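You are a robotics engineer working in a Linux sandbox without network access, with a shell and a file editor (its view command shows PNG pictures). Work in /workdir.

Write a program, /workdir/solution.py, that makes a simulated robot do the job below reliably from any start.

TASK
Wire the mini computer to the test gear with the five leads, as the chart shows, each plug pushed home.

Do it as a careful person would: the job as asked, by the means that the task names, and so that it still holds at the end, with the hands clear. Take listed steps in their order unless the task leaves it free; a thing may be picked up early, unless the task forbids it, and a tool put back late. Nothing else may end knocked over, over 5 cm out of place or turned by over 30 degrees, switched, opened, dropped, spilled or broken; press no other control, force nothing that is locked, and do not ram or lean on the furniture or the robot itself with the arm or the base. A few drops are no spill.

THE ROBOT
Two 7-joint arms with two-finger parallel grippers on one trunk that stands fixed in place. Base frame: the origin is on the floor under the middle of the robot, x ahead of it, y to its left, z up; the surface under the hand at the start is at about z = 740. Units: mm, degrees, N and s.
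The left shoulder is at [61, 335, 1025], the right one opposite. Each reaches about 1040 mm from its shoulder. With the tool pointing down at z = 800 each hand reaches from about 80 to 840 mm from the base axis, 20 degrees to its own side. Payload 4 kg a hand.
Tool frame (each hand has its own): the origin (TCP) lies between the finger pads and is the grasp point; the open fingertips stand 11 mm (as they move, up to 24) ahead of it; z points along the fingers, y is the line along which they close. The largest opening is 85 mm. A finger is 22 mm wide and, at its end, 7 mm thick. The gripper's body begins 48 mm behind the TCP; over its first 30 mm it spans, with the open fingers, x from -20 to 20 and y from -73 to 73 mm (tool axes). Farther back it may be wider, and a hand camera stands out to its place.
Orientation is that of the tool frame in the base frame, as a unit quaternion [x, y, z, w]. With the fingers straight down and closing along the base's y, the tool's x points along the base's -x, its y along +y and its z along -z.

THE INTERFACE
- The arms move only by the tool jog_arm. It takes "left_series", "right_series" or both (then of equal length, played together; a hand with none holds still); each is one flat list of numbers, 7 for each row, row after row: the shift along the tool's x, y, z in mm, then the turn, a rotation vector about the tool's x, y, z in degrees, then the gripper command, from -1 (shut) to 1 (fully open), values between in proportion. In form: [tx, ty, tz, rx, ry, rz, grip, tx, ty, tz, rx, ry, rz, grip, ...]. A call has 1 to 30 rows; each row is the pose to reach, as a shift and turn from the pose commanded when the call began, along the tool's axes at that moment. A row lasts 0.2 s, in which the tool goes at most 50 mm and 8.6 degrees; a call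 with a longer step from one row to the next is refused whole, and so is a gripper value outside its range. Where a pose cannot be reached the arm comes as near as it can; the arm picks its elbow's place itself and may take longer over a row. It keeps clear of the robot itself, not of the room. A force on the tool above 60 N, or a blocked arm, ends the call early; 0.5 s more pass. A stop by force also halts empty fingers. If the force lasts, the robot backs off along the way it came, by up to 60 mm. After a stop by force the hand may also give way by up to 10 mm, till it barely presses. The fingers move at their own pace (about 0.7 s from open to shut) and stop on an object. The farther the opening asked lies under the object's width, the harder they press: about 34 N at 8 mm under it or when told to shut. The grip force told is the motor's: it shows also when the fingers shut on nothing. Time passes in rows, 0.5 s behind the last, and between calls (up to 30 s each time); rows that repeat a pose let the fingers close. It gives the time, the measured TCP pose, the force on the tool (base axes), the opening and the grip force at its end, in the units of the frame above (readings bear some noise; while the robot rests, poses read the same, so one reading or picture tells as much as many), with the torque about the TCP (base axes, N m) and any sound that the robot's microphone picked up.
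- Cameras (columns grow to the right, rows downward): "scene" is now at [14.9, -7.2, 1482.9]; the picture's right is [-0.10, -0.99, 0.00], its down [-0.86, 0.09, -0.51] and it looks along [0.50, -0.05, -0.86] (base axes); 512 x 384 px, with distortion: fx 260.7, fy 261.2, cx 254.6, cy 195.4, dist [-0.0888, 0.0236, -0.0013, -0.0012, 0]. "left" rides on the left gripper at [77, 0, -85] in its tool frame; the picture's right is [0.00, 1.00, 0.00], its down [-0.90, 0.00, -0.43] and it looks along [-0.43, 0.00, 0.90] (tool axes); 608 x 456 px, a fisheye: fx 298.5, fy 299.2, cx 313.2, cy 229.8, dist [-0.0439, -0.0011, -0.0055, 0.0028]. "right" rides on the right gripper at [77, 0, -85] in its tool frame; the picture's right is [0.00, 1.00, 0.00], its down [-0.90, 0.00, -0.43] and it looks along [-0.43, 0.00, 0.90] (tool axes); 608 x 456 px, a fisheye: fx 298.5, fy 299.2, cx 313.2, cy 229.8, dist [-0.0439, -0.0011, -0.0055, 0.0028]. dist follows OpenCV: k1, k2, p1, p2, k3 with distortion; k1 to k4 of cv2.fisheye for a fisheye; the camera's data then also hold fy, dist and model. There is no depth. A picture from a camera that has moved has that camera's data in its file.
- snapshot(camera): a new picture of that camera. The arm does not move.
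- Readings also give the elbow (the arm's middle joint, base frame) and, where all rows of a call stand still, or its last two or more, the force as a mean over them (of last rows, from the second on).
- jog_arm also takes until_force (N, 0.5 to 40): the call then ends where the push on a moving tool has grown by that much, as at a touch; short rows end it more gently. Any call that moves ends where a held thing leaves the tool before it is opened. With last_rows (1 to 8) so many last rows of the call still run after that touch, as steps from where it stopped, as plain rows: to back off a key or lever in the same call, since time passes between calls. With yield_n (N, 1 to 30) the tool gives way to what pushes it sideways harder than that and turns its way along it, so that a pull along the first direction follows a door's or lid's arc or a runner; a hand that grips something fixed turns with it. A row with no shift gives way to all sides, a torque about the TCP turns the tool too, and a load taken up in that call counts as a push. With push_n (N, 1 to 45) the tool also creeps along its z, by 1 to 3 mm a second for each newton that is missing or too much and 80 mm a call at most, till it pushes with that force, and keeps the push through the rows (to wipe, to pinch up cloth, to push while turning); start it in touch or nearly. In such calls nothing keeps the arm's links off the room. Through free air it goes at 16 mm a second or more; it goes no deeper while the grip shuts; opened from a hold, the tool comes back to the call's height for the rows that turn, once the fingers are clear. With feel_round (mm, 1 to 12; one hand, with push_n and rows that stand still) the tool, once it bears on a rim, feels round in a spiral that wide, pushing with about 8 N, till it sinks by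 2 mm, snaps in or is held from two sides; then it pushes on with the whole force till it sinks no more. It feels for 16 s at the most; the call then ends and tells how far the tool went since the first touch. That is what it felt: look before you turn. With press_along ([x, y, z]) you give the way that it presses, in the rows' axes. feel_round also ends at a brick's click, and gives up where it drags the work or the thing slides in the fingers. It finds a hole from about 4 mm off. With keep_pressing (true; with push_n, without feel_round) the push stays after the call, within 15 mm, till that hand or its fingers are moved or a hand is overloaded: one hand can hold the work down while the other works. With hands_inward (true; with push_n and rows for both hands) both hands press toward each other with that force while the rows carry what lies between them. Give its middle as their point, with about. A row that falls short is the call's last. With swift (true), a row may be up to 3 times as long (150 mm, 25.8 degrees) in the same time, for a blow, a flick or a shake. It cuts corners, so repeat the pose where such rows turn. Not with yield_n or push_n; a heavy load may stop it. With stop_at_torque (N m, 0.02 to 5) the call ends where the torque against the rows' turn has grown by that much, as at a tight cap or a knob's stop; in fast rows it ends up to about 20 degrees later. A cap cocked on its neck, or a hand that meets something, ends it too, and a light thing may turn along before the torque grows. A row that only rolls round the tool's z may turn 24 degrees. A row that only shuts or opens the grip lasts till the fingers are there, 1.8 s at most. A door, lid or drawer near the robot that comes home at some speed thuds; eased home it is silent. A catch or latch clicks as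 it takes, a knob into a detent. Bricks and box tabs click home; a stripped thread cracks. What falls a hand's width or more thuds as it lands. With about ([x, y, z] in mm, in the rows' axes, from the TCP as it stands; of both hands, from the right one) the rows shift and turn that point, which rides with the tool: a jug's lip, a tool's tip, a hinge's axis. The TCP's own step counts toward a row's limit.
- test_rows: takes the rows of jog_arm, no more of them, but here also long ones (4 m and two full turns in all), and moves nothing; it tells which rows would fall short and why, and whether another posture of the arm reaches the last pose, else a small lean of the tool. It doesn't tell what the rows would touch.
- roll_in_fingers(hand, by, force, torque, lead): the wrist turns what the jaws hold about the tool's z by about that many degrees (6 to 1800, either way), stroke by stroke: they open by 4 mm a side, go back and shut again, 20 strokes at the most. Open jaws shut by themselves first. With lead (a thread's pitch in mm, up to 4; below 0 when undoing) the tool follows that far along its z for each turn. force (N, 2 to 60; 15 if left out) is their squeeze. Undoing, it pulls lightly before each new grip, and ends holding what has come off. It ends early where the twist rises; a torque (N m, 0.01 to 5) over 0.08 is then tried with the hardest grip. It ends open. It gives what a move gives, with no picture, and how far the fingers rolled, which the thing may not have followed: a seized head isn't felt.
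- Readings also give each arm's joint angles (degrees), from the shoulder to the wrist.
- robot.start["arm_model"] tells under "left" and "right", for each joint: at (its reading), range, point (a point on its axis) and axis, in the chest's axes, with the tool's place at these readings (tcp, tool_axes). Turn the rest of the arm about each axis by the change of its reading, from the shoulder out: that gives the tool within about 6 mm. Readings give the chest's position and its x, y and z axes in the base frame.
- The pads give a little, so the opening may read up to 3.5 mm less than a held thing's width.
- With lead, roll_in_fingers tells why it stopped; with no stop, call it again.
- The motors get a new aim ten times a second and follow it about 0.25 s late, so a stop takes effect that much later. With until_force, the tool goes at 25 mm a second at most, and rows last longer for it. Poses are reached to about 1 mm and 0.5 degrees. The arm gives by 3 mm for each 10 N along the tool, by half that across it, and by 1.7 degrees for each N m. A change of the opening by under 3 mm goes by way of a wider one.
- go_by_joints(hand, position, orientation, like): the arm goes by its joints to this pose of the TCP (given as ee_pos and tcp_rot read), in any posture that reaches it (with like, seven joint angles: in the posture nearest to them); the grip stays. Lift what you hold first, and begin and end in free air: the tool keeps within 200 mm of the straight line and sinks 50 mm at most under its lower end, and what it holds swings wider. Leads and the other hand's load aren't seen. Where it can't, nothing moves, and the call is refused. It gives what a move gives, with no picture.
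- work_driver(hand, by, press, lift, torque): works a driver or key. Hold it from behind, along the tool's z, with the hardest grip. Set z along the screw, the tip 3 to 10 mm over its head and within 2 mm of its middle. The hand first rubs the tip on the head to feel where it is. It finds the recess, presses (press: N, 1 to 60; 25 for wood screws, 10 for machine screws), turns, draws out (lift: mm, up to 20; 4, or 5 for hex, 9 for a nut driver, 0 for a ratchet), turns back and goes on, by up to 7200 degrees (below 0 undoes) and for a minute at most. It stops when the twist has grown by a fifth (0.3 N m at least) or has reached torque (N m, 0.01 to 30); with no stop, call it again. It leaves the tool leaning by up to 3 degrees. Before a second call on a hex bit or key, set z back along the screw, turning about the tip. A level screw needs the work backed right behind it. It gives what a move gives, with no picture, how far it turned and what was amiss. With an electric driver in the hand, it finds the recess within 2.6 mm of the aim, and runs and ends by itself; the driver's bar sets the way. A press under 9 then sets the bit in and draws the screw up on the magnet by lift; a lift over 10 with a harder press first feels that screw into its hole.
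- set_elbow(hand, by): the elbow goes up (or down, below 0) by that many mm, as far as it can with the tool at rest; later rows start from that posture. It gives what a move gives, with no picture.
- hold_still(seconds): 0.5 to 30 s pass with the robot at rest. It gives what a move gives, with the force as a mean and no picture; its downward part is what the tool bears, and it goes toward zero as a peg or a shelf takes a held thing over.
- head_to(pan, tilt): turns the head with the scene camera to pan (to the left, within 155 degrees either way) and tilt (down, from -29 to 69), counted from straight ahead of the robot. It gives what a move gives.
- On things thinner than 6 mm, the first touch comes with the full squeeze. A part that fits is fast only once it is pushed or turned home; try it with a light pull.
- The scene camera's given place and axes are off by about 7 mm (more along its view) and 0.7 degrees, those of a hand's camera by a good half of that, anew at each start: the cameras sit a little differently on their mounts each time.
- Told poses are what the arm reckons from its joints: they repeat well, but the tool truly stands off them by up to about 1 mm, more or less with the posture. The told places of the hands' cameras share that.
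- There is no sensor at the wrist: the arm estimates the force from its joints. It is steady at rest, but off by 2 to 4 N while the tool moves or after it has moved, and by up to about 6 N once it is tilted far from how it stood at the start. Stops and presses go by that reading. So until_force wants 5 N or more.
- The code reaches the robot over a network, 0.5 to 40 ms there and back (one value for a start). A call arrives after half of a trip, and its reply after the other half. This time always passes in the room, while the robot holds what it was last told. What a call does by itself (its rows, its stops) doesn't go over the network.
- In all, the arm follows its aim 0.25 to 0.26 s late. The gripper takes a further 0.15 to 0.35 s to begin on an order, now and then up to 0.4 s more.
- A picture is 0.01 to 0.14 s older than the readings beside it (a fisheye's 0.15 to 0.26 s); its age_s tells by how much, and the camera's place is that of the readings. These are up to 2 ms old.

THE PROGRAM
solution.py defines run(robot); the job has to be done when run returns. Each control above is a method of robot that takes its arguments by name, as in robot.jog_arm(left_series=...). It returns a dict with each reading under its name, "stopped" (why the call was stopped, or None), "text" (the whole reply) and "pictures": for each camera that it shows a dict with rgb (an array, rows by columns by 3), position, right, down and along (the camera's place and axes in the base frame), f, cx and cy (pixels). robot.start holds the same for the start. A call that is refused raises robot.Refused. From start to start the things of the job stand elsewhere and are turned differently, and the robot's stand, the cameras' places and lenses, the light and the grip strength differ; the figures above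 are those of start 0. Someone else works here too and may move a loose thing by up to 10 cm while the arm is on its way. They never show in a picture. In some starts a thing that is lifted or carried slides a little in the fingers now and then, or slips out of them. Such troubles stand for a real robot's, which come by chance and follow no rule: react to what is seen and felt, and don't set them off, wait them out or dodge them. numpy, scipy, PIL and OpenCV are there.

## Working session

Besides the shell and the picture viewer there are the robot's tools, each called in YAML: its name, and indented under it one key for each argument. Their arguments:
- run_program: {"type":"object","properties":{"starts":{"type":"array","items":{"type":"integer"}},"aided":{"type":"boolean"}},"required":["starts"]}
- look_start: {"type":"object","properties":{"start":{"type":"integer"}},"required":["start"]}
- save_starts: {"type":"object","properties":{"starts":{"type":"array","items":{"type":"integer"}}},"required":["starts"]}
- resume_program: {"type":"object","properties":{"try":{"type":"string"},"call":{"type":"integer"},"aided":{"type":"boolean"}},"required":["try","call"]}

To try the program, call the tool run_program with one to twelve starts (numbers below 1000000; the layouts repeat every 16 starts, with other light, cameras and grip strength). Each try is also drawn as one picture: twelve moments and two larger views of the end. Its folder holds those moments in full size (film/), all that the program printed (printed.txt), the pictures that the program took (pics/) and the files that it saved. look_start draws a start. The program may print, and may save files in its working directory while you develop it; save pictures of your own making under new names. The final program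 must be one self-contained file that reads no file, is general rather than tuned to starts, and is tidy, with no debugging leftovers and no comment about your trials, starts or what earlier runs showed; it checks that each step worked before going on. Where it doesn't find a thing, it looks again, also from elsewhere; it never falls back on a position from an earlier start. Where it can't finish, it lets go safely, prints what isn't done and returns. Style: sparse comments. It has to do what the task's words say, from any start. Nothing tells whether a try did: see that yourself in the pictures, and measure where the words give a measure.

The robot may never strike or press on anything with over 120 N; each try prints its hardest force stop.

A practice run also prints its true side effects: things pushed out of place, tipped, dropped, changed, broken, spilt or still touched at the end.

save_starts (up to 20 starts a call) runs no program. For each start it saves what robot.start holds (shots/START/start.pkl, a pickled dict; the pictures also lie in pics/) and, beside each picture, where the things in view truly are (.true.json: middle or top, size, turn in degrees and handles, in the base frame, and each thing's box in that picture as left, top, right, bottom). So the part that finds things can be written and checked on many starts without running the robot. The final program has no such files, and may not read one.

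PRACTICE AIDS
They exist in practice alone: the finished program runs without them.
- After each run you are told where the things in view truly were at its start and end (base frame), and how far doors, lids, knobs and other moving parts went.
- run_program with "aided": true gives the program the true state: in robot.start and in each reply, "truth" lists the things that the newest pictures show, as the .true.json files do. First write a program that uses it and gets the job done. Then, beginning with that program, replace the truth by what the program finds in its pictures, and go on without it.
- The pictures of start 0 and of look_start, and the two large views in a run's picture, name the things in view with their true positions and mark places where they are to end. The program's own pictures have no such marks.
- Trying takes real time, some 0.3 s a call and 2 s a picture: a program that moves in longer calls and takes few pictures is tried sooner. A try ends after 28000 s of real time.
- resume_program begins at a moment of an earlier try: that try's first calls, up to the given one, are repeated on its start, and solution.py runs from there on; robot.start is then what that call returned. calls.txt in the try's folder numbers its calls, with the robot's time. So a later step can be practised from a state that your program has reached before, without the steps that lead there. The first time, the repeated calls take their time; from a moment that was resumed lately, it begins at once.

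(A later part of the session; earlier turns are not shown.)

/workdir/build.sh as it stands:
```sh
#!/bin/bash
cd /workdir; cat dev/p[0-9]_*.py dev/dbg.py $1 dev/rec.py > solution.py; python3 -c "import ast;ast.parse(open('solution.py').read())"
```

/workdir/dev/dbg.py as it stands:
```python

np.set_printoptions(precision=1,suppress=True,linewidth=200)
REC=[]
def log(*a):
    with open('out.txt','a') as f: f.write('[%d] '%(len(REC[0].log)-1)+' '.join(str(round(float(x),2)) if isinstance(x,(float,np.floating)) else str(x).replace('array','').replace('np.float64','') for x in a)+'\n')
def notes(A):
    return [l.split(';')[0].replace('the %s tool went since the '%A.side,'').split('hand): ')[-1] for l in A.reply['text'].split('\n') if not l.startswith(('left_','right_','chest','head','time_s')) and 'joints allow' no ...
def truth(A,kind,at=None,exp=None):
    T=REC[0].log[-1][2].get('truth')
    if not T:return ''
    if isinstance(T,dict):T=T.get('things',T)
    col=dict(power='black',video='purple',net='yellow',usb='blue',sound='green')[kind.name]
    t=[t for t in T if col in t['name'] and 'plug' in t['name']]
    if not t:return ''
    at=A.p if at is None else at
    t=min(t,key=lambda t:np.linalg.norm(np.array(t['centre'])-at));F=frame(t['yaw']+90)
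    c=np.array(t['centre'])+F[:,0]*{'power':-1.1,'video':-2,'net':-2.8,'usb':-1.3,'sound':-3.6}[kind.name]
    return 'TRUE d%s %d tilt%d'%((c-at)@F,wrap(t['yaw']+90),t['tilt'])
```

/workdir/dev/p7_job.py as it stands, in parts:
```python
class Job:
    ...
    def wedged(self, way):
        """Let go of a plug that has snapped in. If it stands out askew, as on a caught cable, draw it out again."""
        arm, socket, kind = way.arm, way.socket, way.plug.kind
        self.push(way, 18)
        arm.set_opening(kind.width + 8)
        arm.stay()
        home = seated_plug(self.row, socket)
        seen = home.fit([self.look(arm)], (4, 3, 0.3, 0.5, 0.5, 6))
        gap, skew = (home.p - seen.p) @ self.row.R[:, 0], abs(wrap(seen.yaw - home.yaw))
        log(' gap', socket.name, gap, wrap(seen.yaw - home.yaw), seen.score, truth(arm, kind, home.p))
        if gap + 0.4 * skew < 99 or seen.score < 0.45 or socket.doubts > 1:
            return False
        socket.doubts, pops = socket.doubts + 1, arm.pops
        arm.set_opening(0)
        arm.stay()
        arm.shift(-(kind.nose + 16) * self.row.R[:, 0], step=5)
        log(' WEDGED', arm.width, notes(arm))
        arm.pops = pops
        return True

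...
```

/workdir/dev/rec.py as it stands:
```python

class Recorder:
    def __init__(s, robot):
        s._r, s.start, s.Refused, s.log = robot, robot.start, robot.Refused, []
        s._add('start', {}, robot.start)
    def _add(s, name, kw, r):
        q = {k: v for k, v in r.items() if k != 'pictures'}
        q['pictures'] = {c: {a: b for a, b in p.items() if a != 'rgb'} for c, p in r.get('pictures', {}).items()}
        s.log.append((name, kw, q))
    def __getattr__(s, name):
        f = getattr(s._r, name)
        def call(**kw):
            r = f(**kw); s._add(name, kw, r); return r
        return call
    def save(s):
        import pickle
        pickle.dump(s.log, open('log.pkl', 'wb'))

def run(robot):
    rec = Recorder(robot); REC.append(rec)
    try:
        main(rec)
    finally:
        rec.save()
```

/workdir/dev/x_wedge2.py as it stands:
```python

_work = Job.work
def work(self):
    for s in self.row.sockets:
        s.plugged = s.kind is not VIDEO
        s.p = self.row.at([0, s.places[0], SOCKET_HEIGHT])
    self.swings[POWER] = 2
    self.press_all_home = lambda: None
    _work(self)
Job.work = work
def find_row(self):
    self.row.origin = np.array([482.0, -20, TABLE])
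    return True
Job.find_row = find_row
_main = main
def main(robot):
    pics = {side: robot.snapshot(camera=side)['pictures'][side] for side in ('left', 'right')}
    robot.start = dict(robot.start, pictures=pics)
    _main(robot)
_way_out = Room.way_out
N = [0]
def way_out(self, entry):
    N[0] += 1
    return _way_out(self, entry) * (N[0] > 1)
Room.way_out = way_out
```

```bash
cd /workdir && ls runs/029_start304; grep -E 'shut|PLUG|push|gap|back |FAILED|WEDGED|close|held' runs/029_start304/out.txt | cut -c1-260
```

```text
calls.txt
film
film.png
log.pkl
out.txt
pics
printed.txt
solution.py
[21] PLUG computer VIDEO left [304. 177. 745.] 63
[25]  close [303.7 177.1 745.3] 62.81 -0.07 0.72 [(4.5, -16), (3.0, -16)] 55 TRUE d[-1.1  0.2 -0.3] 62 tilt90
[31]  shut (10, 0) -16 -0.3 [-2.  -0.  22.7]
[32]  held [ 2.6  0.3 -0.2] 0.88 0.0 w 20.7 TRUE d[-0.9  0.2  0.5] 63 tilt90
[32]  back 37.9 37.9
[35]  held [ 2.6 -0.1 -0.2] 0.78 0.0 w 20.7 TRUE d[-1.1  0.2 -0.1] 0 tilt91
[37]  push 14 0 [9.1 0.5 0.4] [-1.9 -0.9 -1.5] ['first touch: [6.1, 0.6, 0.5]', 'heard: snap', 'it sank and bears again, or is held from two sides']
[38]  push 18 0 [9.4 0.4 0.7] [-15.1   1.8   3.3] []
[41]  gap computer VIDEO -2.17 0.11 0.78 TRUE d[-0.5  0.   0. ] 0 tilt89
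[51] PLUG test screen VIDEO left [263. 196. 746.] 76
[58]  close [261.9 196.1 745.3] 77.12 -0.22 0.87 [(3.0, 0), (4.5, -8)] 0 TRUE d[-1.1  0.2 -0.3] 76 tilt90
[63]  shut (15, 0) 0 0.3 [-2.   0.  23.2]
[64]  held [ 0.6  0.  -0.4] 0.89 0.0 w 21.3 TRUE d[-1.   0.3  0.7] 77 tilt90
[66]  held [ 0.7 -0.1 -0.4] 0.88 0.0 w 20.7 TRUE d[-1.4 -0.1 -0.3] 0 tilt91
[69]  push 14 0 [ 9.7 -0.4  0.5] [-1.7 -0.5 -0.1] ['first touch: [6.5, 0.2, 0.1]', 'heard: snap', 'it sank and bears again, or is held from two sides']
[70]  push 18 0 [10.  -0.5  0.8] [-16.1   1.4   4.8] []
[73]  gap test screen VIDEO -1.51 0.47 0.85 TRUE d[-0.5  0.   0. ] 0 tilt89
```

View /workdir/runs/029_start304/film.png

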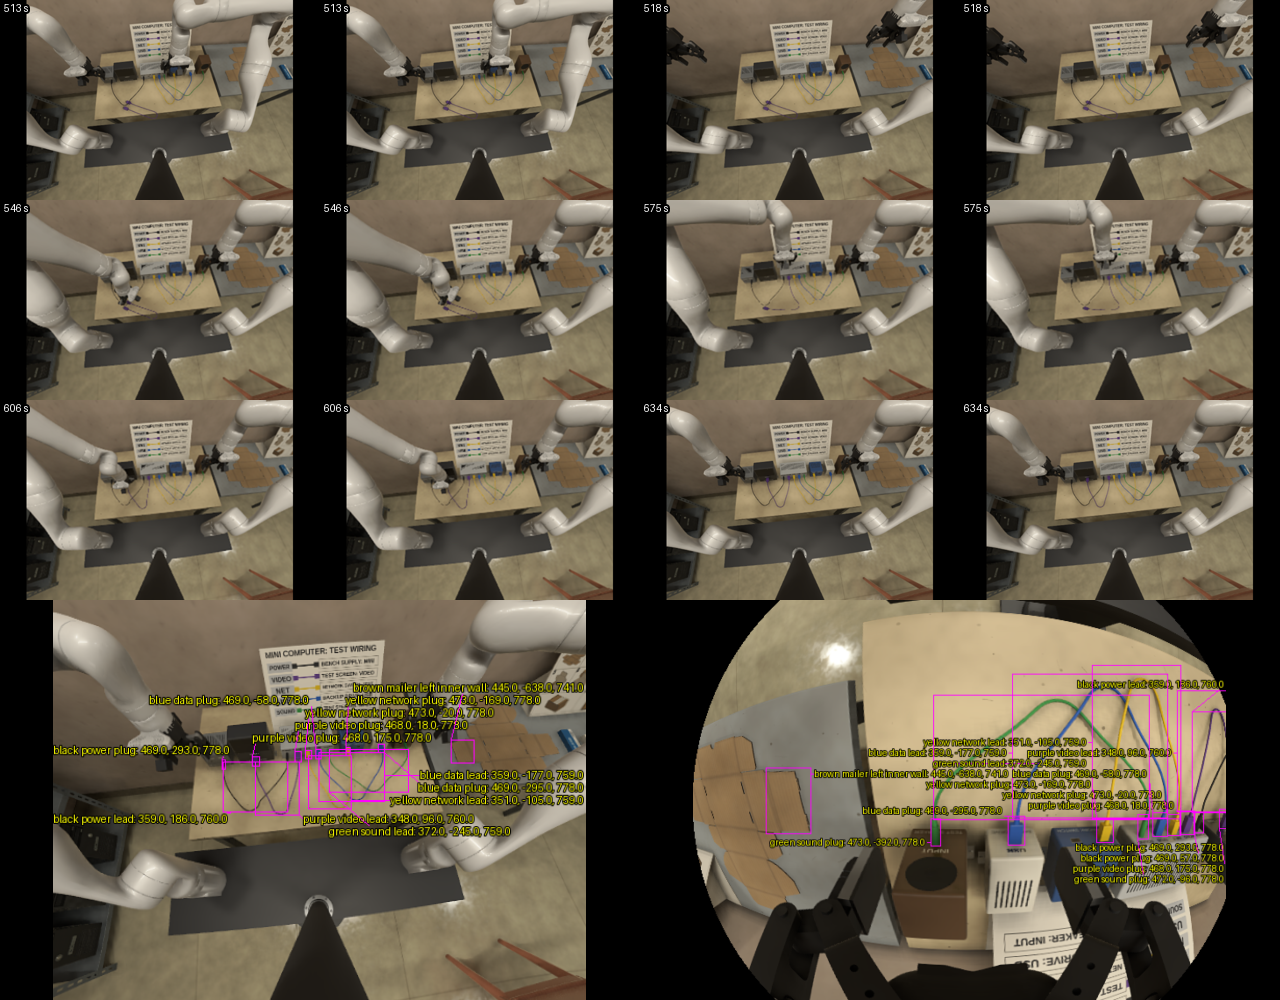

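```bash
cd /workdir && ./build.sh dev/x_wedge2.py
```

```text
(no output)
```

resume_program:
  try: "021_start304"
  call: 343
  aided: true

```text
start 304: the program ran to its end; ended at 634 s after 89 calls; force stops 0; side effects: none; picture: runs/030_start304/film.png
truly, at the start (base frame, mm): black power lead middle [391.0, 178.0, 742.0]; black power plug middle [381.0, 303.0, 745.0], turned 1.0 degrees; black power plug middle [425.0, 304.0, 745.0], turned 1.0 degrees; purple video lead middle [223.0, 74.0, 742.0]; purple video plug middle [261.0, 197.0, 745.0], turned -27.0 degrees; purple video plug middle [300.0, 177.0, 745.0], turned -27.0 degrees; yellow network lead middle [376.0, -27.0, 742.0]; yellow network plug middle [425.0, 96.0, 746.0], turned -38.0 degrees; yellow network plug middle [459.0, 69.0, 746.0], turned -38.0 degrees; blue data lead middle [265.0, -195.0, 742.0]; blue data plug middle [251.0, -68.0, 744.0], turned -4.0 degrees; blue data plug middle [295.0, -70.0, 744.0], turned -4.0 degrees; green sound lead middle [394.0, -329.0, 742.0]; green sound plug middle [425.0, -202.0, 745.0], turned -23.0 degrees; green sound plug middle [466.0, -220.0, 745.0], turned -23.0 degrees; wiring chart middle [690.0, -105.0, 873.0], turned -90.0 degrees
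truly, at the end (base frame, mm): black power lead middle [361.0, 178.0, 762.0]; black power plug middle [469.0, 293.0, 778.0], turned -89.0 degrees; black power plug middle [469.0, 56.0, 778.0], turned -88.0 degrees; purple video lead middle [348.0, 96.0, 761.0]; purple video plug middle [468.0, 175.0, 778.0], turned -90.0 degrees; purple video plug middle [468.0, 18.0, 779.0], turned -90.0 degrees; yellow network lead middle [351.0, -105.0, 759.0]; yellow network plug middle [473.0, -20.0, 778.0], turned -90.0 degrees; yellow network plug middle [473.0, -169.0, 778.0], turned -90.0 degrees; blue data lead middle [359.0, -177.0, 759.0]; blue data plug middle [469.0, -58.0, 778.0], turned -90.0 degrees; blue data plug middle [469.0, -295.0, 778.0], turned -91.0 degrees; green sound lead middle [372.0, -245.0, 759.0]; green sound plug middle [472.0, -96.0, 778.0], turned -89.0 degrees; green sound plug middle [473.0, -392.0, 778.0], turned -90.0 degrees; brown mailer left inner wall middle [445.0, -638.0, 741.0], turned to 0.0 degrees (shut 90.0, open 0.0)
truly, parts that move: brown mailer left inner wall turns from 90 (shut) to 0 (open) degrees: 0 at the start, 0 to 0 on the way, 0 at the end
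All ten plugs are home.
```

```bash
cd /workdir; grep -E 'shut|PLUG|push|gap|back |FAILED|WEDGED|close|held|seated' runs/030_start304/out.txt | cut -c1-260
```

```text
[21]  seated power(0.7 1.3 0.70) net(-1.7 -1.4 0.55) usb(-1.2 -1.4 0.74) sound(-1.8 -1.5 0.82) power(0.9 0.6 0.62) net(-1.0 -0.4 0.60) usb(-1.3 -0.0 0.71) sound(-1.1 0.4 0.96)
[21] PLUG computer VIDEO left [304. 177. 745.] 63
[25]  close [303.4 176.6 745.3] 62.91 -0.05 0.72 [(4.5, -16), (3.0, -16)] 54 TRUE d[-0.5  0.2 -0.3] 62 tilt90
[31]  shut (10, 0) -16 0.3 [-1.5  0.  22.5]
[32]  held [ 3.2  0.  -0.2] 0.9 0.0 w 21.3 TRUE d[-0.4  0.7  0.9] 62 tilt90
[34]  held [ 3.2  0.  -0.2] 0.84 0.0 w 20.7 TRUE d[-0.8 -0.1  1.3] 0 tilt90
[36]  push 14 0 [9.1 0.4 0.1] [-2.  -1.8 -2.2] ['first touch: [5.9, 0.2, 0.4]', 'heard: snap', 'it sank and bears again, or is held from two sides']
[37]  push 18 0 [9.4 0.2 0.4] [-17.6   1.5   3.5] []
[40]  gap computer VIDEO -2.21 -0.27 0.73 TRUE d[-0.5  0.   1. ] 0 tilt88
[50]  seated power(0.4 -0.3 0.74) video(0.8 0.4 0.73) net(-1.4 0.9 0.57) usb(-1.1 0.2 0.73) sound(-1.9 -0.0 0.81) power(0.5 0.2 0.60) net(-1.0 0.9 0.62) usb(-0.9 1.0 0.73) sound(-0.7 1.2 0.96)
[50] PLUG test screen VIDEO left [263. 196. 746.] 77
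[57]  close [262.2 196.3 745.3] 77.49 -0.2 0.87 [(4.5, 0), (3.0, 0)] 0 TRUE d[-1.4  0.3 -0.3] 76 tilt90
[62]  shut (15, 0) 0 0.3 [-1.9  0.  23.5]
[63]  held [ 0.6  0.1 -0.3] 0.89 0.0 w 21.3 TRUE d[-1.5  0.4  0.8] 77 tilt90
[65]  held [ 0.8  0.1 -0.4] 0.92 0.0 w 20.7 TRUE d[-1.5  0.5 -0.1] 0 tilt90
[67]  push 14 0 [ 9.5  0.1 -0.3] [ 3.9 -0.8 -2.3] ['first touch: [6.3, -0.2, 0.0]', 'heard: snap', 'it sank and bears again, or is held from two sides']
[68]  push 18 0 [10.  -0.   0.1] [-17.6   0.3   5.1] []
[71]  gap test screen VIDEO -1.86 0.41 0.84 TRUE d[-0.5  0.   0. ] 0 tilt89
[81]  seated power(0.6 -0.2 0.72) video(0.9 0.7 0.71) net(-0.5 -0.1 0.57) usb(-0.1 -0.6 0.74) sound(-0.8 -0.9 0.83) power(1.5 0.4 0.62) video(3.7 0.4 0.83) net(0.1 0.0 0.61) usb(-1.0 0.6 0.71) sound(-0.8 1.0 0.96)
[89]  seated power(0.6 -0.6 0.73) video(1.0 0.1 0.71) net(-0.6 0.6 0.58) usb(-0.3 0.1 0.72) sound(-1.0 -0.2 0.82) power(1.0 0.4 0.61) video(3.6 0.0 0.85) net(-0.3 0.6 0.63) usb(-1.9 -0.1 0.71) sound(-1.9 0.4 0.94)
```

```bash
cd /workdir && ls runs | tail -12; sed -n 340,420p runs/021_start304/calls.txt | cut -c1-200; ls dev/x_*
```

```text
022_start12
022_start14
022_start3
022_start9
023_start306
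024_start306
025_start306
026_start304
027_start304
028_start304
029_start304
030_start304
340 510.7 s snapshot
341 512.7 s jog_arm
342 512.7 s snapshot
343 514.7 s jog_arm
344 514.7 s snapshot
345 519.4 s jog_arm
346 519.4 s snapshot
347 520.8 s jog_arm
348 520.8 s snapshot
349 522.0 s jog_arm
350 522.9 s jog_arm
351 524.5 s jog_arm
352 526.0 s jog_arm
353 527.0 s jog_arm
354 528.1 s jog_arm
355 528.1 s snapshot
356 532.7 s jog_arm
357 532.7 s snapshot
358 534.1 s jog_arm
359 535.2 s jog_arm
360 550.0 s jog_arm
361 551.1 s jog_arm
362 552.4 s jog_arm
363 553.7 s jog_arm
364 555.0 s jog_arm
365 556.3 s jog_arm
366 557.6 s jog_arm
367 559.1 s jog_arm
368 560.2 s jog_arm
369 561.3 s jog_arm
370 569.3 s jog_arm
371 570.4 s jog_arm
372 571.7 s jog_arm
373 573.0 s jog_arm
374 575.0 s jog_arm
375 576.1 s jog_arm
376 577.3 s jog_arm
377 578.8 s jog_arm
378 578.8 s snapshot
379 580.8 s jog_arm
380 580.8 s snapshot
381 582.8 s jog_arm
382 582.8 s snapshot
383 584.8 s jog_arm
384 584.8 s snapshot
385 589.4 s jog_arm
386 589.4 s snapshot
387 590.7 s jog_arm
388 590.7 s snapshot
389 591.9 s jog_arm
390 592.8 s jog_arm
391 594.3 s jog_arm
392 595.4 s jog_arm
393 596.5 s jog_arm
394 596.5 s snapshot
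395 601.7 s jog_arm
396 601.7 s snapshot
397 603.1 s jog_arm
398 604.2 s jog_arm
399 611.6 s jog_arm
400 612.7 s jog_arm
401 614.3 s jog_arm
402 615.4 s jog_arm
403 616.5 s jog_arm
404 617.6 s jog_arm
405 619.3 s jog_arm
406 619.3 s snapshot
407 621.3 s jog_arm
408 621.3 s snapshot
409 623.2 s jog_arm
410 623.2 s snapshot
411 625.2 s jog_arm
412 625.2 s snapshot
413 626.1 s jog_arm
414 627.8 s jog_arm
415 628.5 s jog_arm
416 630.6 s jog_arm
417 632.1 s jog_arm
418 633.2 s jog_arm
419 634.3 s jog_arm
420 635.4 s jog_arm
dev/x_side.py
dev/x_wedge.py
dev/x_wedge2.py
```

```bash
cd /workdir && cat dev/dbg.py dev/rec.py; cat dev/p2_arm.py; cat dev/p5_row.py
```

```text
np.set_printoptions(precision=1,suppress=True,linewidth=200)
REC=[]
def log(*a):
    with open('out.txt','a') as f: f.write('[%d] '%(len(REC[0].log)-1)+' '.join(str(round(float(x),2)) if isinstance(x,(float,np.floating)) else str(x).replace('array','').replace('np.float64','') for x in a)+'\n')
def notes(A):
    return [l.split(';')[0].replace('the %s tool went since the '%A.side,'').split('hand): ')[-1] for l in A.reply['text'].split('\n') if not l.startswith(('left_','right_','chest','head','time_s')) and 'joints allow' not in l]
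def truth(A,kind,at=None,exp=None):
    T=REC[0].log[-1][2].get('truth')
    if not T:return ''
    if isinstance(T,dict):T=T.get('things',T)
    col=dict(power='black',video='purple',net='yellow',usb='blue',sound='green')[kind.name]
    t=[t for t in T if col in t['name'] and 'plug' in t['name']]
    if not t:return ''
    at=A.p if at is None else at
    t=min(t,key=lambda t:np.linalg.norm(np.array(t['centre'])-at));F=frame(t['yaw']+90)
    c=np.array(t['centre'])+F[:,0]*{'power':-1.1,'video':-2,'net':-2.8,'usb':-1.3,'sound':-3.6}[kind.name]
    return 'TRUE d%s %d tilt%d'%((c-at)@F,wrap(t['yaw']+90),t['tilt'])

class Recorder:
    def __init__(s, robot):
        s._r, s.start, s.Refused, s.log = robot, robot.start, robot.Refused, []
        s._add('start', {}, robot.start)
    def _add(s, name, kw, r):
        q = {k: v for k, v in r.items() if k != 'pictures'}
        q['pictures'] = {c: {a: b for a, b in p.items() if a != 'rgb'} for c, p in r.get('pictures', {}).items()}
        s.log.append((name, kw, q))
    def __getattr__(s, name):
        f = getattr(s._r, name)
        def call(**kw):
            r = f(**kw); s._add(name, kw, r); return r
        return call
    def save(s):
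        import pickle
        pickle.dump(s.log, open('log.pkl', 'wb'))

def run(robot):
    rec = Recorder(robot); REC.append(rec)
    try:
        main(rec)
    finally:
        rec.save()


def between(poses, turning, step, angle):
    """Poses (position, axes) in short steps along a way; turning is the side to which the wrist has room."""
    stops = [np.r_[p, angles(R)] for p, R in poses]
    for stop in stops:
        stop[3] = wrap(stop[3] - 90 * turning) + 90 * turning
    out = []
    for a, b in zip(stops, stops[1:]):
        n = max(1, int(np.ceil(max(np.linalg.norm((b - a)[:3]) / step, np.linalg.norm((b - a)[3:]) / angle))))
        out += [a + (b - a) * k / n for k in range(1, n + 1)]
    return [(v[:3], tool(*v[3:])) for v in out]


class Arm:
    """One arm: readings, moves in the base frame, and pictures with the camera's mount corrected."""

    PLAIN = [-20, 35, -60, 110, 50, 60, 90]
    FLIPPED = [-20, 35, -60, 110, -130, -60, -40]

    def __init__(self, robot, side):
        self.robot, self.side = robot, side
        self.sign = 1 if side == 'left' else -1
        self.shoulder = np.array([61.0, 335 * self.sign, 1025])
        self.mount, self.bias, self.turning, self.pops = MOUNT, np.zeros(3), 1, 0
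        self.read(robot.start)
        told = self.R.T @ (robot.start['pictures'][side]['position'] - self.p)
        self.told_mount = np.array([76.8, 0.0, told[2]])
        self.opening = 85.0

    def read(self, reply):
        self.reply = reply
        self.p = np.array(reply[self.side + '_ee_pos']) + self.bias
        self.R = Rotation.from_quat(reply[self.side + '_tcp_rot']).as_matrix()
        self.q = np.array(reply[self.side + '_joint angles'])
        self.force = np.array(reply[self.side + '_wrist_force'])
        self.width = reply[self.side + '_width']
        self.pops += self.heard('pop')

    def heard(self, *sounds):
        return sum(line.count(s) for line in self.reply.get('text', '').split('\n') if line.startswith('heard') for s in sounds)

    def holds(self, kind):
        return abs(self.width - kind.width) < 1.5

    def reaches(self, poses):
        return all(262 < np.linalg.norm(p - 309.5 * R[:, 2] - self.shoulder) < 700 for p, R in poses)

    def jog(self, steps, opening=None, **options):
        """Play steps (shift in base axes, turn in tool axes), all counted from the present pose."""
        self.opening = self.opening if opening is None else opening
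        grip = float(np.clip(self.opening / 42.5 - 1, -1, 1))
        rows = [float(v) for shift, rot in steps for v in (*(self.R.T @ shift), *rot, grip)]
        self.read(self.robot.jog_arm(**{self.side + '_series': rows}, **options))
        return not self.reply['stopped'] and 'out of reach' not in self.reply['text']

    def move(self, *poses, opening=None, step=42.0, angle=7.5, settle=0, **options):
        """Go through poses in straight lines. False if stopped or short."""
        todo = between([(self.p, self.R), *poses], self.turning, step, angle)
        todo += todo[-1:] * settle
        while todo:
            n = 1
            while n < min(len(todo), 30) and np.linalg.norm(turn_between(self.R, todo[n][1])) < 150:
                n += 1
            if not self.jog([(p - self.p, turn_between(self.R, R)) for p, R in todo[:n]], opening, **options):
                return False
            todo = todo[n:]
        return True

    def shift(self, by, opening=None, step=20.0, settle=0, **options):
        by = np.array(by, float)
        n = int(np.clip(np.ceil(np.linalg.norm(by) / step), 1, 30 - settle))
        return self.jog([(by * min(k, n) / n, (0, 0, 0)) for k in range(1, n + settle + 1)], opening, **options)

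    def set_opening(self, opening):
        return self.shift([0, 0, 0], opening=opening)

    def stay(self, **options):
        return self.shift([0, 0, 0], settle=2, **options)

    def in_posture(self, turning):
        flipped = turning != self.sign
        return (self.q[5] < 0) == flipped and self.q[1] > 5 and self.q[2] < 0 and abs(self.q[4] + 40) < 175 and abs(self.q[6]) < 165

    def take_posture(self, turning):
        """Put the wrist so that it has room to turn to the left (1) or right (-1). Starts in free air."""
        like = self.PLAIN if turning == self.sign else self.FLIPPED
        for x, y, z, tilt in ((420, 330, 1100, 10), (400, 430, 1080, 25), (380, 400, 1120, 0), (450, 520, 1120, 45), (420, 330, 1100, 10)):
            if self.in_posture(turning):
                break
            p, R = np.array([x, y * self.sign, z], float), tool(0, tilt)
            self.move((p, R))
            try:
                self.read(self.robot.go_by_joints(hand=self.side, position=[float(v) for v in p], like=like,
                                                  orientation=Rotation.from_matrix(R).as_quat().tolist()))
            except self.robot.Refused as refusal:
                log('refused', self.side, tilt, self.q, refusal)
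        self.turning = self.sign if self.q[5] > 0 else -self.sign
        return self.turning == turning

    def look(self):
        camera = Camera(self.robot.snapshot(camera=self.side)['pictures'][self.side])
        # The picture's pose is steadier than the tool's reading, so the latter is tied to it.
        R = camera.R @ MOUNT[1].T
        p = camera.pos - R @ self.told_mount
        self.bias = self.bias + 0.5 * (p - self.p)
        camera.hand = self.p, self.R = p, R
        camera.opening = float(np.clip(self.width, 0, 85))
        return self.correct(camera)

    def correct(self, camera):
        p, R = camera.hand
        camera.pos, camera.R = p + R @ self.mount[0], R @ self.mount[1]
        return camera


# The gear stands in a row. Row frame: origin under the middle of the computer's face, x into it, y to the left.
# Boxes as (y from, y to, height): supply, screen, computer, switch, drive, speaker.
BOXES = ((286, 384, 76), (127, 263, 152), (-98, 98, 64), (-216, -124, 64), (-309, -241, 68), (-411, -333, 127))
SOCKET_HEIGHT = 38.0
LEAD_LENGTH = 430.0


class Socket:
    """places: where to search along the row. Of two like sockets, the chart's one has the shorter label."""

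    def __init__(self, name, kind, places, dark_face=False):
        self.name, self.kind, self.places, self.dark_face = name, kind, places, dark_face
        self.p, self.plugged, self.misses, self.checks, self.doubts = None, False, 0, 0, 0


def chart():
    return [Socket('computer POWER', POWER, [76]), Socket('computer VIDEO', VIDEO, [38]), Socket('computer NET', NET, [0]),
            Socket('computer USB', USB, [-38]), Socket('computer SOUND', SOUND, [-76]),
            Socket('bench supply MINI', POWER, [313, 357]), Socket('test screen VIDEO', VIDEO, [195], True),
            Socket('network switch TEST', NET, [-149, -191], True), Socket('backup drive USB', USB, [-275]),
            Socket('test speaker INPUT', SOUND, [-372], True)]


def socket_pattern(socket, step):
    """A dark hole on a light face, or a bright rim on a dark one."""
    w, h = np.array(socket.kind.hole) / 2
    y, z = np.meshgrid(*[np.arange(-round((r + 3) / step), round((r + 3) / step) + 1) * step for r in (w, h)])
    out = np.hypot(y, z) - w if socket.kind.round else np.maximum(np.abs(y) - w, np.abs(z) - h)
    pattern = np.exp(-((out - 0.4) / 0.75) ** 2) - 0.15 * (out < 0) if socket.dark_face else np.tanh(out / 0.7)
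    return pattern.astype(np.float32)


def face_view(camera, points):
    grey = camera.sample(points, np.log(camera.rgb.astype(np.float32).mean(2) + 8))
    return grey, camera.shows(points)


def socket_scores(socket, grey, shown, step):
    pattern = socket_pattern(socket, step)
    scores = cv2.matchTemplate(grey, pattern, cv2.TM_CCOEFF_NORMED)
    scores = np.pad(scores, [(n // 2, n // 2) for n in pattern.shape])
    return scores * cv2.erode(shown.astype(np.uint8), np.ones(pattern.shape))


def label_width(grey, row, column, step):
    """Width of the light lettering above a socket, in mm."""
    band = grey[row - round(20 / step):row - round(13 / step), max(0, column - round(21 / step)):column + round(21 / step)]
    band = cv2.morphologyEx(band, cv2.MORPH_TOPHAT, np.ones((7, 7))).max(0)
    ink = np.flatnonzero(band > 0.45 * np.percentile(band, 80))
    return np.ptp(ink) * step if len(ink) else 0.0


class Row:
    def __init__(self, x, y):
        self.origin, self.R = np.array([x, y, TABLE]), np.eye(3)
        self.sockets = chart()

    def at(self, points):
        return self.origin + np.asarray(points, float) @ self.R.T

    def local(self, points):
        return (np.asarray(points, float) - self.origin) @ self.R

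    @property
    def yaw(self):
        return heading(self.R[:, 0])

    def table(self, points):
        """Which points lie over the free table in front of the row."""
        x, y, _ = np.moveaxis(self.local(points), -1, 0)
        return (x < -2) & (x > -268) & (y > -452) & (y < 432)

    def top_grid(self, step):
        return self.at(grid([0, 450, 0], [-1, 0, 0], [0, -1, 0], 285, 915, step))

    def find_computer(self, camera):
        """Move the origin onto the computer's five sockets. True if they are in the picture."""
        step, best = 0.5, (0, None)
        for x in np.arange(-50.0, 51, 1.0):
            points = self.at(grid([x, 150, SOCKET_HEIGHT + 9], [0, 0, -1], [0, -1, 0], 18, 300, step))
            view = face_view(camera, points)
            total = sum(np.roll(cv2.dilate(socket_scores(s, *view, step), np.ones((1, 3)))[18], round(s.places[0] / step))
                        for s in self.sockets[:5]) / 5
            best = max(best, (total.max(), points[18, np.argmax(total)]), key=lambda b: b[0])
        log('computer', *best)
        if best[0] < 0.55:
            return False
        self.origin = best[1] - UP * SOCKET_HEIGHT
        found = [self.spot(s, s.places[0], camera) for s in self.sockets[:5]]
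        self.origin += np.median([p - self.at([0, s.places[0], SOCKET_HEIGHT]) for s, (_, p, _) in zip(self.sockets, found)], 0)
        for socket in self.sockets[:5]:
            socket.p = self.at([0, socket.places[0], SOCKET_HEIGHT])
        return True

    def spot(self, socket, place, camera):
        """How well a picture shows such a socket near a place, where, and how wide its label is (0 if hidden)."""
        step = 0.4
        points = self.at(grid([0, place + 32, SOCKET_HEIGHT + 28], [0, 0, -1], [0, -1, 0], 42, 64, step))
        grey, shown = face_view(camera, points)
        scores = socket_scores(socket, grey, shown, step)[55:86, 60:101]
        row, column = np.array(np.unravel_index(np.argmax(scores), scores.shape)) + [55, 60]
        ray = points[row, column] - camera.pos
        label = label_width(grey, row, column, step) * shown[row - 50, column - 40:column + 40].all()
        log(' socket', socket.name, scores.max(), self.local(points[row, column]) - [0, place, 38], label)
        return scores.max(), camera.pos + ray * (TABLE + SOCKET_HEIGHT - camera.pos[2]) / ray[2], label

    def find_socket(self, socket, camera, least):
        """Set the socket's place if this picture shows it at least that clearly."""
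        found = sorted((self.spot(socket, place, camera) for place in socket.places), key=lambda f: f[2])
        if min(f[0] for f in found) > least and (len(found) == 1 or 18 < found[0][2] < found[1][2] - 2.5 < 35):
            socket.p = found[0][1]


def guess_row(scene):
    """Rough place of the row from the blue network switch in a scene picture; None if it isn't there."""
    points = grid([850, 650, TABLE + 50], [-1, 0, 0], [0, -1, 0], 550, 1200, 2.0)
    top = scene.sample(points).astype(np.float32)
    blue = ((top[..., 2] > 1.35 * top[..., 0]) & (top[..., 2] > 1.15 * top[..., 1])).astype(np.uint8)
    blue = cv2.morphologyEx(cv2.morphologyEx(blue, cv2.MORPH_CLOSE, np.ones((3, 3))), cv2.MORPH_OPEN, np.ones((15, 15)))
    _, _, stats, middles = cv2.connectedComponentsWithStats(blue)
    sized = [k for k in range(1, len(stats)) if 35 < stats[k, cv2.CC_STAT_WIDTH] < 62 and stats[k, cv2.CC_STAT_AREA] > 1000]
    log('blue', stats[1:].tolist())
    if not sized:
        return None
    column, row = middles[max(sized, key=lambda k: stats[k, cv2.CC_STAT_AREA])]
    x, y, _ = points[round(row), round(column)]
    return Row(x - 54, y + 168)
```

```bash
cd /workdir && for r in 026 027 028; do echo == $r; head -3 runs/${r}_start304/calls.txt; grep -E 'shut|PLUG|push|gap|back |FAILED|WEDGED|close|held|seated' runs/${r}_start304/out.txt | cut -c1-230; done
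```

```text
== 026
1 4.2 s jog_arm
2 5.9 s jog_arm
3 7.0 s jog_arm
== 027
1 4.2 s jog_arm
2 5.9 s jog_arm
3 7.0 s jog_arm
[21]  seated power(1.1 1.1 0.69) net(-0.8 0.1 0.56) usb(-0.4 0.2 0.71) sound(-1.2 -0.0 0.81) power(0.6 0.2 0.61) net(-0.2 0.8 0.62) usb(-1.2 0.3 0.72) sound(-1.0 0.7 0.96)
[21] PLUG computer VIDEO left [304. 177. 745.] 62
[25]  close [303.5 176.7 745.3] 62.82 -0.07 0.72 [(4.5, -16), (3.0, -16)] 7 TRUE d[-0.6  0.2 -0.3] 62 tilt90
[31]  shut (10, 0) -16 0.3 [-2.2  0.  21.7]
[32]  held [ 2.6 -0.1 -0.2] 0.89 0.0 w 21.3 TRUE d[-0.5  0.6  0.4] 63 tilt90
[34]  held [ 0.5  0.  -0.3] 0.79 0.0 w 21.3 TRUE d[-0.6 -0.3 -0.1] 1 tilt90
[36]  push 14 0 [6.2 0.5 0.7] [-0.2 -0.7 -2. ] ['first touch: [4.5, 0.3, 0.7]', 'it sank and bears again, or is held from two sides']
[37]  push 22 0 [7.4 0.4 1.3] [-18.4   3.6   6.9] []
[38]  push 16 6 [ 4.7  0.1 -1.8] [-18.5   2.9   5.6] []
[39]  push 16 6 [ 2.9 -0.2 -5.3] [-18.6   2.7   7. ] []
[40]  push 16 -9 [ 5.8 -0.1 -0.5] [-14.    1.1   1.5] []
[41]  push 16 -9 [9.3 0.1 3.9] [-11.5   0.    2.2] []
[42]  push 16 -5 [11.3  0.4  6. ] [-12.8   1.3   2.6] []
[45]  push 14 0 [ 6.  -0.2  1.3] [-0.2 -1.1 -0.7] ['first touch: [6.1, -0.3, -2.1]', 'it sank and bears again, or is held from two sides']
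[46]  push 22 0 [ 7.  -0.   1.8] [-20.9   1.6   7.6] []
[47]  push 16 6 [ 5.2 -0.1 -1.2] [-18.6   2.1   5.8] []
[48]  push 16 6 [ 2.8 -0.2 -4.7] [-18.2   2.9   6.7] []
[49]  push 16 -9 [ 6.  -0.2 -0.1] [-13.9   1.8   1.1] []
[50]  push 16 -9 [ 9.6 -0.2  4.4] [-12.7   0.    1.7] []
[51]  push 16 -5 [11.3 -0.1  6.4] [-14.4   1.9   2.6] []
[55]  push 14 0 [ 5.9 -0.4  1. ] [-0.7 -0.7 -2. ] ['first touch: [5.9, -0.3, 4.8]', 'it sank and bears again, or is held from two sides']
[56]  push 22 0 [ 7.  -0.1  1.5] [-20.4   2.4   3.6] []
[57]  push 16 6 [ 6.8 -0.3 -1.4] [-16.1   2.9   6.4] ['heard: snap']
[58]  push 18 0 [ 6.8 -0.3 -1.4] [-18.3   1.9   6.8] []
[59]  held [ 1.  -0.1 -0.3] 0.81 0.0 w 21.3 TRUE d[-0.2  0.1  0.1] 0 tilt93
[59]  gap computer VIDEO -0.66 0.98
[70]  seated power(-1.3 -0.7 0.61) video(-0.5 2.3 0.68) net(-0.8 0.5 0.58) usb(-0.4 -0.2 0.74) sound(-1.3 -0.4 0.83) power(0.7 -0.3 0.64) net(-0.6 0.5 0.64) usb(-1.5 0.3 0.72) sound(-1.2 0.6 0.97)
[70] PLUG test screen VIDEO left [264. 197. 746.] 81
[77]  close [263.8 196.4 745.3] 82.76 -0.24 0.86 [(4.5, 0), (3.0, 0)] 0 TRUE d[-1.5  0.9 -0.3] 81 tilt90
[82]  shut (15, 0) 0 -0.3 [-2.3  0.  23.2]
[83]  held [ 0.8  0.  -0.4] 0.88 0.0 w 20.7 TRUE d[-1.2  0.2  0.6] 82 tilt90
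[85]  held [ 0.7  0.1 -0.3] 0.9 0.0 w 21.3 TRUE d[-1.  -0.2  0.3] 0 tilt90
[88]  push 14 0 [ 9.7 -0.3  0.1] [-2.2 -1.5 -1.3] ['first touch: [5.7, 0.0, 0.3]', 'heard: snap', 'it sank and bears again, or is held from two sides']
[89]  push 18 0 [10.1 -0.3  0.4] [-17.3   0.    4.1] []
[90]  held [ 0.8  0.1 -0.2] 0.75 0.0 w 20.7 TRUE d[-1.2  0.  -0.3] 0 tilt89
[90]  gap test screen VIDEO -1.46 0.78
[102]  seated power(-1.0 -1.3 0.64) video(-0.0 1.3 0.69) net(-1.1 0.2 0.58) usb(-0.9 -0.4 0.72) sound(-1.5 -0.5 0.82) power(0.6 -0.2 0.59) video(3.0 -0.4 0.84) net(-0.5 0.4 0.62) usb(-1.7 0.0 0.70) sound(-1.4 0.5 0.95)
[110]  seated power(-0.4 -1.3 0.64) video(0.6 1.4 0.68) net(-0.9 0.3 0.59) usb(-0.6 -0.3 0.73) sound(-1.2 -0.5 0.82) power(0.9 -0.2 0.60) video(3.5 -0.5 0.85) net(-0.5 0.4 0.64) usb(-1.4 0.0 0.72) sound(-1.2 0.3 0.95)
== 028
1 4.2 s jog_arm
2 5.9 s jog_arm
3 7.0 s jog_arm
[21]  seated power(0.7 1.2 0.70) net(-1.2 -0.1 0.57) usb(-0.7 -0.0 0.71) sound(-1.4 -0.3 0.83) power(0.9 0.3 0.60) net(-0.4 0.6 0.63) usb(-1.4 -0.6 0.72) sound(-1.4 -0.1 0.97)
[21] PLUG computer VIDEO left [304. 177. 745.] 62
[25]  close [303.5 177.  745.4] 63.21 -0.1 0.74 [(4.5, -16), (3.0, -16)] 5 TRUE d[-0.8  0.  -0.4] 62 tilt90
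[31]  shut (10, 0) -16 0.3 [-2.  -0.  21.9]
[32]  held [ 3.3  0.3 -0.2] 0.88 0.0 w 21.3 TRUE d[-0.4  0.3  0.5] 64 tilt90
[34]  held [ 2.8 -0.  -0.2] 0.85 0.0 w 21.3 TRUE d[ 0.4 -0.4 -0.2] 1 tilt90
[36]  push 14 0 [ 4.8 -0.2 -0.2] [-0.4 -1.5 -1.4] ['first touch: [3.5, -0.2, -0.2]', 'it sank and bears again, or is held from two sides']
[37]  push 22 0 [ 6.  -0.2  0.2] [-21.    3.1   6.8] []
[38]  push 16 6 [ 4.9 -0.5 -3. ] [-17.1   3.1   5.9] ['heard: snap']
[39]  push 18 0 [ 4.6 -0.4 -3.2] [-17.    4.    3.9] []
[40]  held [ 1.4 -0.1 -0.3] 0.86 0.0 w 20.7 TRUE d[-0.4 -0.2  0.5] 0 tilt95
[40]  gap computer VIDEO 0.66 1.4
[51]  seated power(-0.7 0.1 0.56) video(-1.6 3.8 0.69) net(-1.2 0.3 0.58) usb(-0.8 -0.1 0.73) sound(-1.6 -0.2 0.82) power(0.7 -0.0 0.60) net(-0.6 0.7 0.63) usb(-1.1 0.1 0.71) sound(-0.7 0.5 0.95)
[51] PLUG test screen VIDEO left [263. 196. 746.] 75
[58]  close [262.2 196.4 745.3] 77.25 -0.24 0.86 [(4.5, 0), (3.0, 0)] 0 TRUE d[-1.5  0.4 -0.3] 75 tilt90
[63]  shut (15, 0) 0 -0.3 [-1.8  0.  22.7]
[64]  held [ 0.3  0.  -0.4] 0.89 0.0 w 20.7 TRUE d[-1.4  0.1  0.6] 78 tilt90
[66]  held [ 0.3  0.  -0.4] 0.91 0.0 w 21.3 TRUE d[-1.2  0.3  0.2] 0 tilt90
[68]  push 14 0 [7.5 0.2 0.5] [ 0.5  0.1 -0.6] ['first touch: [3.9, 0.5, 0.5]', 'it sank and bears again, or is held from two sides']
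[69]  push 22 0 [9.1 0.5 0.8] [-21.5   3.3   9.4] ['heard: snap']
[70]  push 18 0 [9.  0.5 0.7] [-17.6   2.1   6.8] []
[71]  held [ 0.3 -0.1 -0.2] 0.79 0.0 w 20.7 TRUE d[-1.2  0.5 -0.6] -1 tilt88
[71]  gap test screen VIDEO 0.02 0.31
[83]  seated power(0.4 -0.4 0.59) video(-0.7 3.1 0.62) net(-1.0 -0.1 0.59) usb(-0.6 -0.5 0.73) sound(-1.3 -0.7 0.81) power(0.5 -0.0 0.60) video(2.1 3.2 0.64) net(-0.8 0.2 0.63) usb(-1.3 0.1 0.71) sound(-1.1 0.4 0.96)
[91]  seated power(0.6 -0.7 0.62) video(-0.3 3.0 0.68) net(-0.8 0.3 0.57) usb(-0.5 -0.1 0.71) sound(-1.3 -0.4 0.80) power(0.6 -0.0 0.62) video(2.4 3.1 0.65) net(-0.4 0.6 0.63) usb(-1.4 0.0 0.71) sound(-1.3 0.4 0.96)
```

```bash
cd /workdir && sed -i 's/if gap + 0.4 \* skew < 99 or/if gap + 0.4 * skew < 1.5 or/' dev/p7_job.py && grep -n "0.4 \* skew" dev/p7_job.py && ./build.sh dev/x_wedge2.py
```

```text
306:        if gap + 0.4 * skew < 1.5 or seen.score < 0.45 or socket.doubts > 1:
```

resume_program:
  try: "021_start304"
  call: 343
  aided: true

```text
start 304: the program ran to its end; ended at 734 s after 158 calls; force stops 0; side effects: none; picture: runs/031_start304/film.png
truly, at the start (base frame, mm): black power lead middle [391.0, 178.0, 742.0]; black power plug middle [381.0, 303.0, 745.0], turned 1.0 degrees; black power plug middle [425.0, 304.0, 745.0], turned 1.0 degrees; purple video lead middle [223.0, 74.0, 742.0]; purple video plug middle [261.0, 197.0, 745.0], turned -27.0 degrees; purple video plug middle [300.0, 177.0, 745.0], turned -27.0 degrees; yellow network lead middle [376.0, -27.0, 742.0]; yellow network plug middle [425.0, 96.0, 746.0], turned -38.0 degrees; yellow network plug middle [459.0, 69.0, 746.0], turned -38.0 degrees; blue data lead middle [265.0, -195.0, 742.0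]; blue data plug middle [251.0, -68.0, 744.0], turned -4.0 degrees; blue data plug middle [295.0, -70.0, 744.0], turned -4.0 degrees; green sound lead middle [394.0, -329.0, 742.0]; green sound plug middle [425.0, -202.0, 745.0], turned -23.0 degrees; green sound plug middle [466.0, -220.0, 745.0], turned -23.0 degrees; wiring chart middle [690.0, -105.0, 873.0], turned -90.0 degrees
truly, at the end (base frame, mm): black power lead middle [380.0, 144.0, 770.0]; black power plug middle [469.0, 292.0, 778.0], turned -86.0 degrees; black power plug middle [469.0, 57.0, 777.0], turned -91.0 degrees; purple video lead middle [348.0, 97.0, 760.0]; purple video plug middle [468.0, 175.0, 779.0], turned -90.0 degrees; purple video plug middle [468.0, 18.0, 778.0], turned -90.0 degrees; yellow network lead middle [351.0, -105.0, 759.0]; yellow network plug middle [473.0, -20.0, 778.0], turned -90.0 degrees; yellow network plug middle [473.0, -169.0, 778.0], turned -90.0 degrees; blue data lead middle [359.0, -177.0, 759.0]; blue data plug middle [469.0, -58.0, 778.0], turned -90.0 degrees; blue data plug middle [469.0, -295.0, 778.0], turned -91.0 degrees; green sound lead middle [372.0, -245.0, 759.0]; green sound plug middle [472.0, -96.0, 778.0], turned -89.0 degrees; green sound plug middle [473.0, -392.0, 778.0], turned -90.0 degrees; brown mailer left inner wall middle [445.0, -638.0, 741.0], turned to 0.0 degrees (shut 90.0, open 0.0)
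truly, parts that move: brown mailer left inner wall turns from 90 (shut) to 0 (open) degrees: 0 at the start, 0 to 0 on the way, 0 at the end
All ten plugs are home.
```

```bash
cd /workdir; grep -E 'shut|PLUG|PULL|push|gap|back |FAILED|WEDGED|close|held|seated' runs/031_start304/out.txt | cut -c1-230
```

```text
[21]  seated power(0.8 0.9 0.77) net(-1.1 -0.2 0.56) usb(-1.0 -0.2 0.70) sound(-1.6 -0.4 0.82) power(0.8 0.7 0.59) net(-0.7 0.5 0.61) usb(-1.3 -0.2 0.70) sound(-0.8 0.3 0.97)
[21] PLUG computer VIDEO left [304. 177. 745.] 63
[25]  close [303.6 176.5 745.4] 63.11 -0.04 0.72 [(4.5, -16), (3.0, -16)] 57 TRUE d[-0.4  0.4 -0.4] 62 tilt90
[31]  shut (10, 0) -16 0.3 [-1.7  0.  21.9]
[32]  held [ 2.  -0.  -0.2] 0.87 0.0 w 21.3 TRUE d[-0.4  0.8  0.6] 63 tilt90
[34]  held [ 0.4  0.  -0.3] 0.76 0.0 w 20.7 TRUE d[-0.4  0.1  0.2] 0 tilt90
[36]  push 14 0 [5.7 0.6 0.2] [-0.7 -0.4 -1.5] ['first touch: [4.1, 1.3, 0.4]', 'it sank and bears again, or is held from two sides']
[37]  push 22 0 [7.1 0.5 0.6] [-20.4   2.3   6. ] []
[38]  push 16 6 [ 4.7  0.3 -2.6] [-17.9   3.3   4.7] []
[39]  push 16 6 [ 3.   0.3 -5.6] [-19.2   2.3   4.5] []
[40]  push 16 -9 [ 5.8 -0.1 -1. ] [-14.4   0.1  -0.3] []
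[41]  push 16 -9 [9.1 0.2 3.2] [-13.8   2.2   2.4] []
[42]  push 16 -5 [11.   0.   5.1] [-13.8   1.3   3.1] []
[46]  push 14 0 [5.6 0.1 0.5] [-1.7 -0.4 -0.9] ['first touch: [6.1, 0.4, -2.5]', 'it sank and bears again, or is held from two sides']
[47]  push 22 0 [ 6.9 -0.1  1.1] [-18.6   3.7   7.5] []
[48]  push 16 6 [ 6.3  0.2 -2.4] [-17.2   2.4   5.8] ['heard: snap']
[49]  push 18 0 [ 6.3  0.2 -2.3] [-19.4   3.3   6.5] []
[52]  gap computer VIDEO 1.94 -5.58 0.88 TRUE d[-3.7  1.8  0. ] -6 tilt91
[55]  WEDGED 21.3 ['heard: pop']
[55]  FAILED
[68]  seated power(0.0 0.2 0.71) net(-1.4 -0.1 0.59) usb(-1.1 -0.2 0.73) sound(-1.8 -0.3 0.82) power(0.2 0.1 0.59) net(-0.9 0.5 0.61) usb(-1.2 0.1 0.73) sound(-1.1 0.7 0.95)
[68] PLUG computer VIDEO left [303. 177. 745.] 66
[75]  close [303.1 176.5 745.4] 66.65 -0.06 0.78 [(4.5, 0), (3.0, 0)] 0 TRUE d[-1.6  0.3 -0.4] 65 tilt90
[80]  shut (10, 0) 0 -15.9 [-2.   0.  22.5]
[91]  seated power(0.0 1.1 0.70) net(-0.9 -0.6 0.57) usb(-0.6 -0.5 0.73) sound(-1.4 -0.7 0.83) power(0.3 -1.0 0.56) net(-0.6 0.3 0.61) usb(-1.3 0.2 0.72) sound(-1.0 0.6 0.96)
[91] PLUG computer VIDEO left [336. 253. 745.] 67
[96]  close [335.  252.6 745.4] 68.44 -0.12 0.86 [(4.5, 0), (3.0, 0)] 0 TRUE d[-1.7  0.2 -0.4] 67 tilt90
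[101]  shut (10, 0) 0 -0.3 [-2.4  0.  22.2]
[102]  held [ 0.7  0.1 -0.3] 0.86 0.0 w 20.7 TRUE d[-1.7  0.4  0.5] 69 tilt90
[104]  held [-1.7  0.  -0.2] 0.65 0.0 w 21.3 TRUE d[-1.9  0.1 -0.2] 0 tilt90
[107]  push 14 0 [9.9 0.  0.6] [-1.2  0.5 -2. ] ['first touch: [6.6, 0.5, 0.2]', 'heard: snap', 'it sank and bears again, or is held from two sides']
[108]  push 18 0 [10.2 -0.1  1. ] [-18.8   3.6   3.6] []
[111]  gap computer VIDEO -2.13 -0.58 0.73 TRUE d[-0.5  0.   1. ] 0 tilt88
[121]  seated power(0.1 0.8 0.74) video(0.9 0.1 0.71) net(-0.1 0.6 0.59) usb(0.0 0.1 0.72) sound(-0.5 -0.1 0.82) power(0.3 -1.2 0.59) net(-0.0 0.7 0.63) usb(-1.4 -0.1 0.71) sound(-1.1 0.3 0.96)
[121] PLUG test screen VIDEO left [260. 238. 745.] 83
[125]  close [259.  238.2 745.3] 84.83 -0.21 0.85 [(4.5, 0), (3.0, 0)] 0 TRUE d[-1.2  0.1 -0.3] 83 tilt90
[130]  shut (15, 0) 0 0.3 [-1.5  0.  22.4]
[131]  held [ 0.8  0.1 -0.4] 0.9 0.0 w 21.3 TRUE d[-1.   0.4  0.6] 85 tilt90
[133]  held [ 0.9 -0.  -0.4] 0.92 0.0 w 20.7 TRUE d[-0.9  0.4  0.1] 1 tilt90
[136]  push 14 0 [ 9.9 -0.5  0.4] [-0.4  0.2 -1.5] ['first touch: [6.5, -0.6, 0.3]', 'heard: snap', 'it sank and bears again, or is held from two sides']
[137]  push 18 0 [10.2 -0.5  0.7] [-18.9  -0.3   4.4] []
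[140]  gap test screen VIDEO -1.71 0.34 0.82 TRUE d[-0.5  0.   1. ] 0 tilt88
[150]  seated power(-0.3 1.1 0.68) video(0.5 0.6 0.68) net(-0.2 0.4 0.58) usb(-0.5 -0.3 0.72) sound(-1.0 -0.5 0.81) power(-0.0 -0.8 0.57) video(3.1 -0.1 0.85) net(-0.2 0.4 0.62) usb(-0.0 -0.2 0.72) sound(0.2 0.0 0.97)
[158]  seated power(0.1 0.7 0.70) video(0.7 0.2 0.71) net(-0.7 0.4 0.58) usb(-0.1 -0.0 0.73) sound(-0.8 -0.3 0.83) power(-0.1 -0.8 0.58) video(3.4 -0.2 0.85) net(-0.1 0.5 0.63) usb(-1.5 -0.1 0.71) sound(-1.3 0.5 0.96)
```

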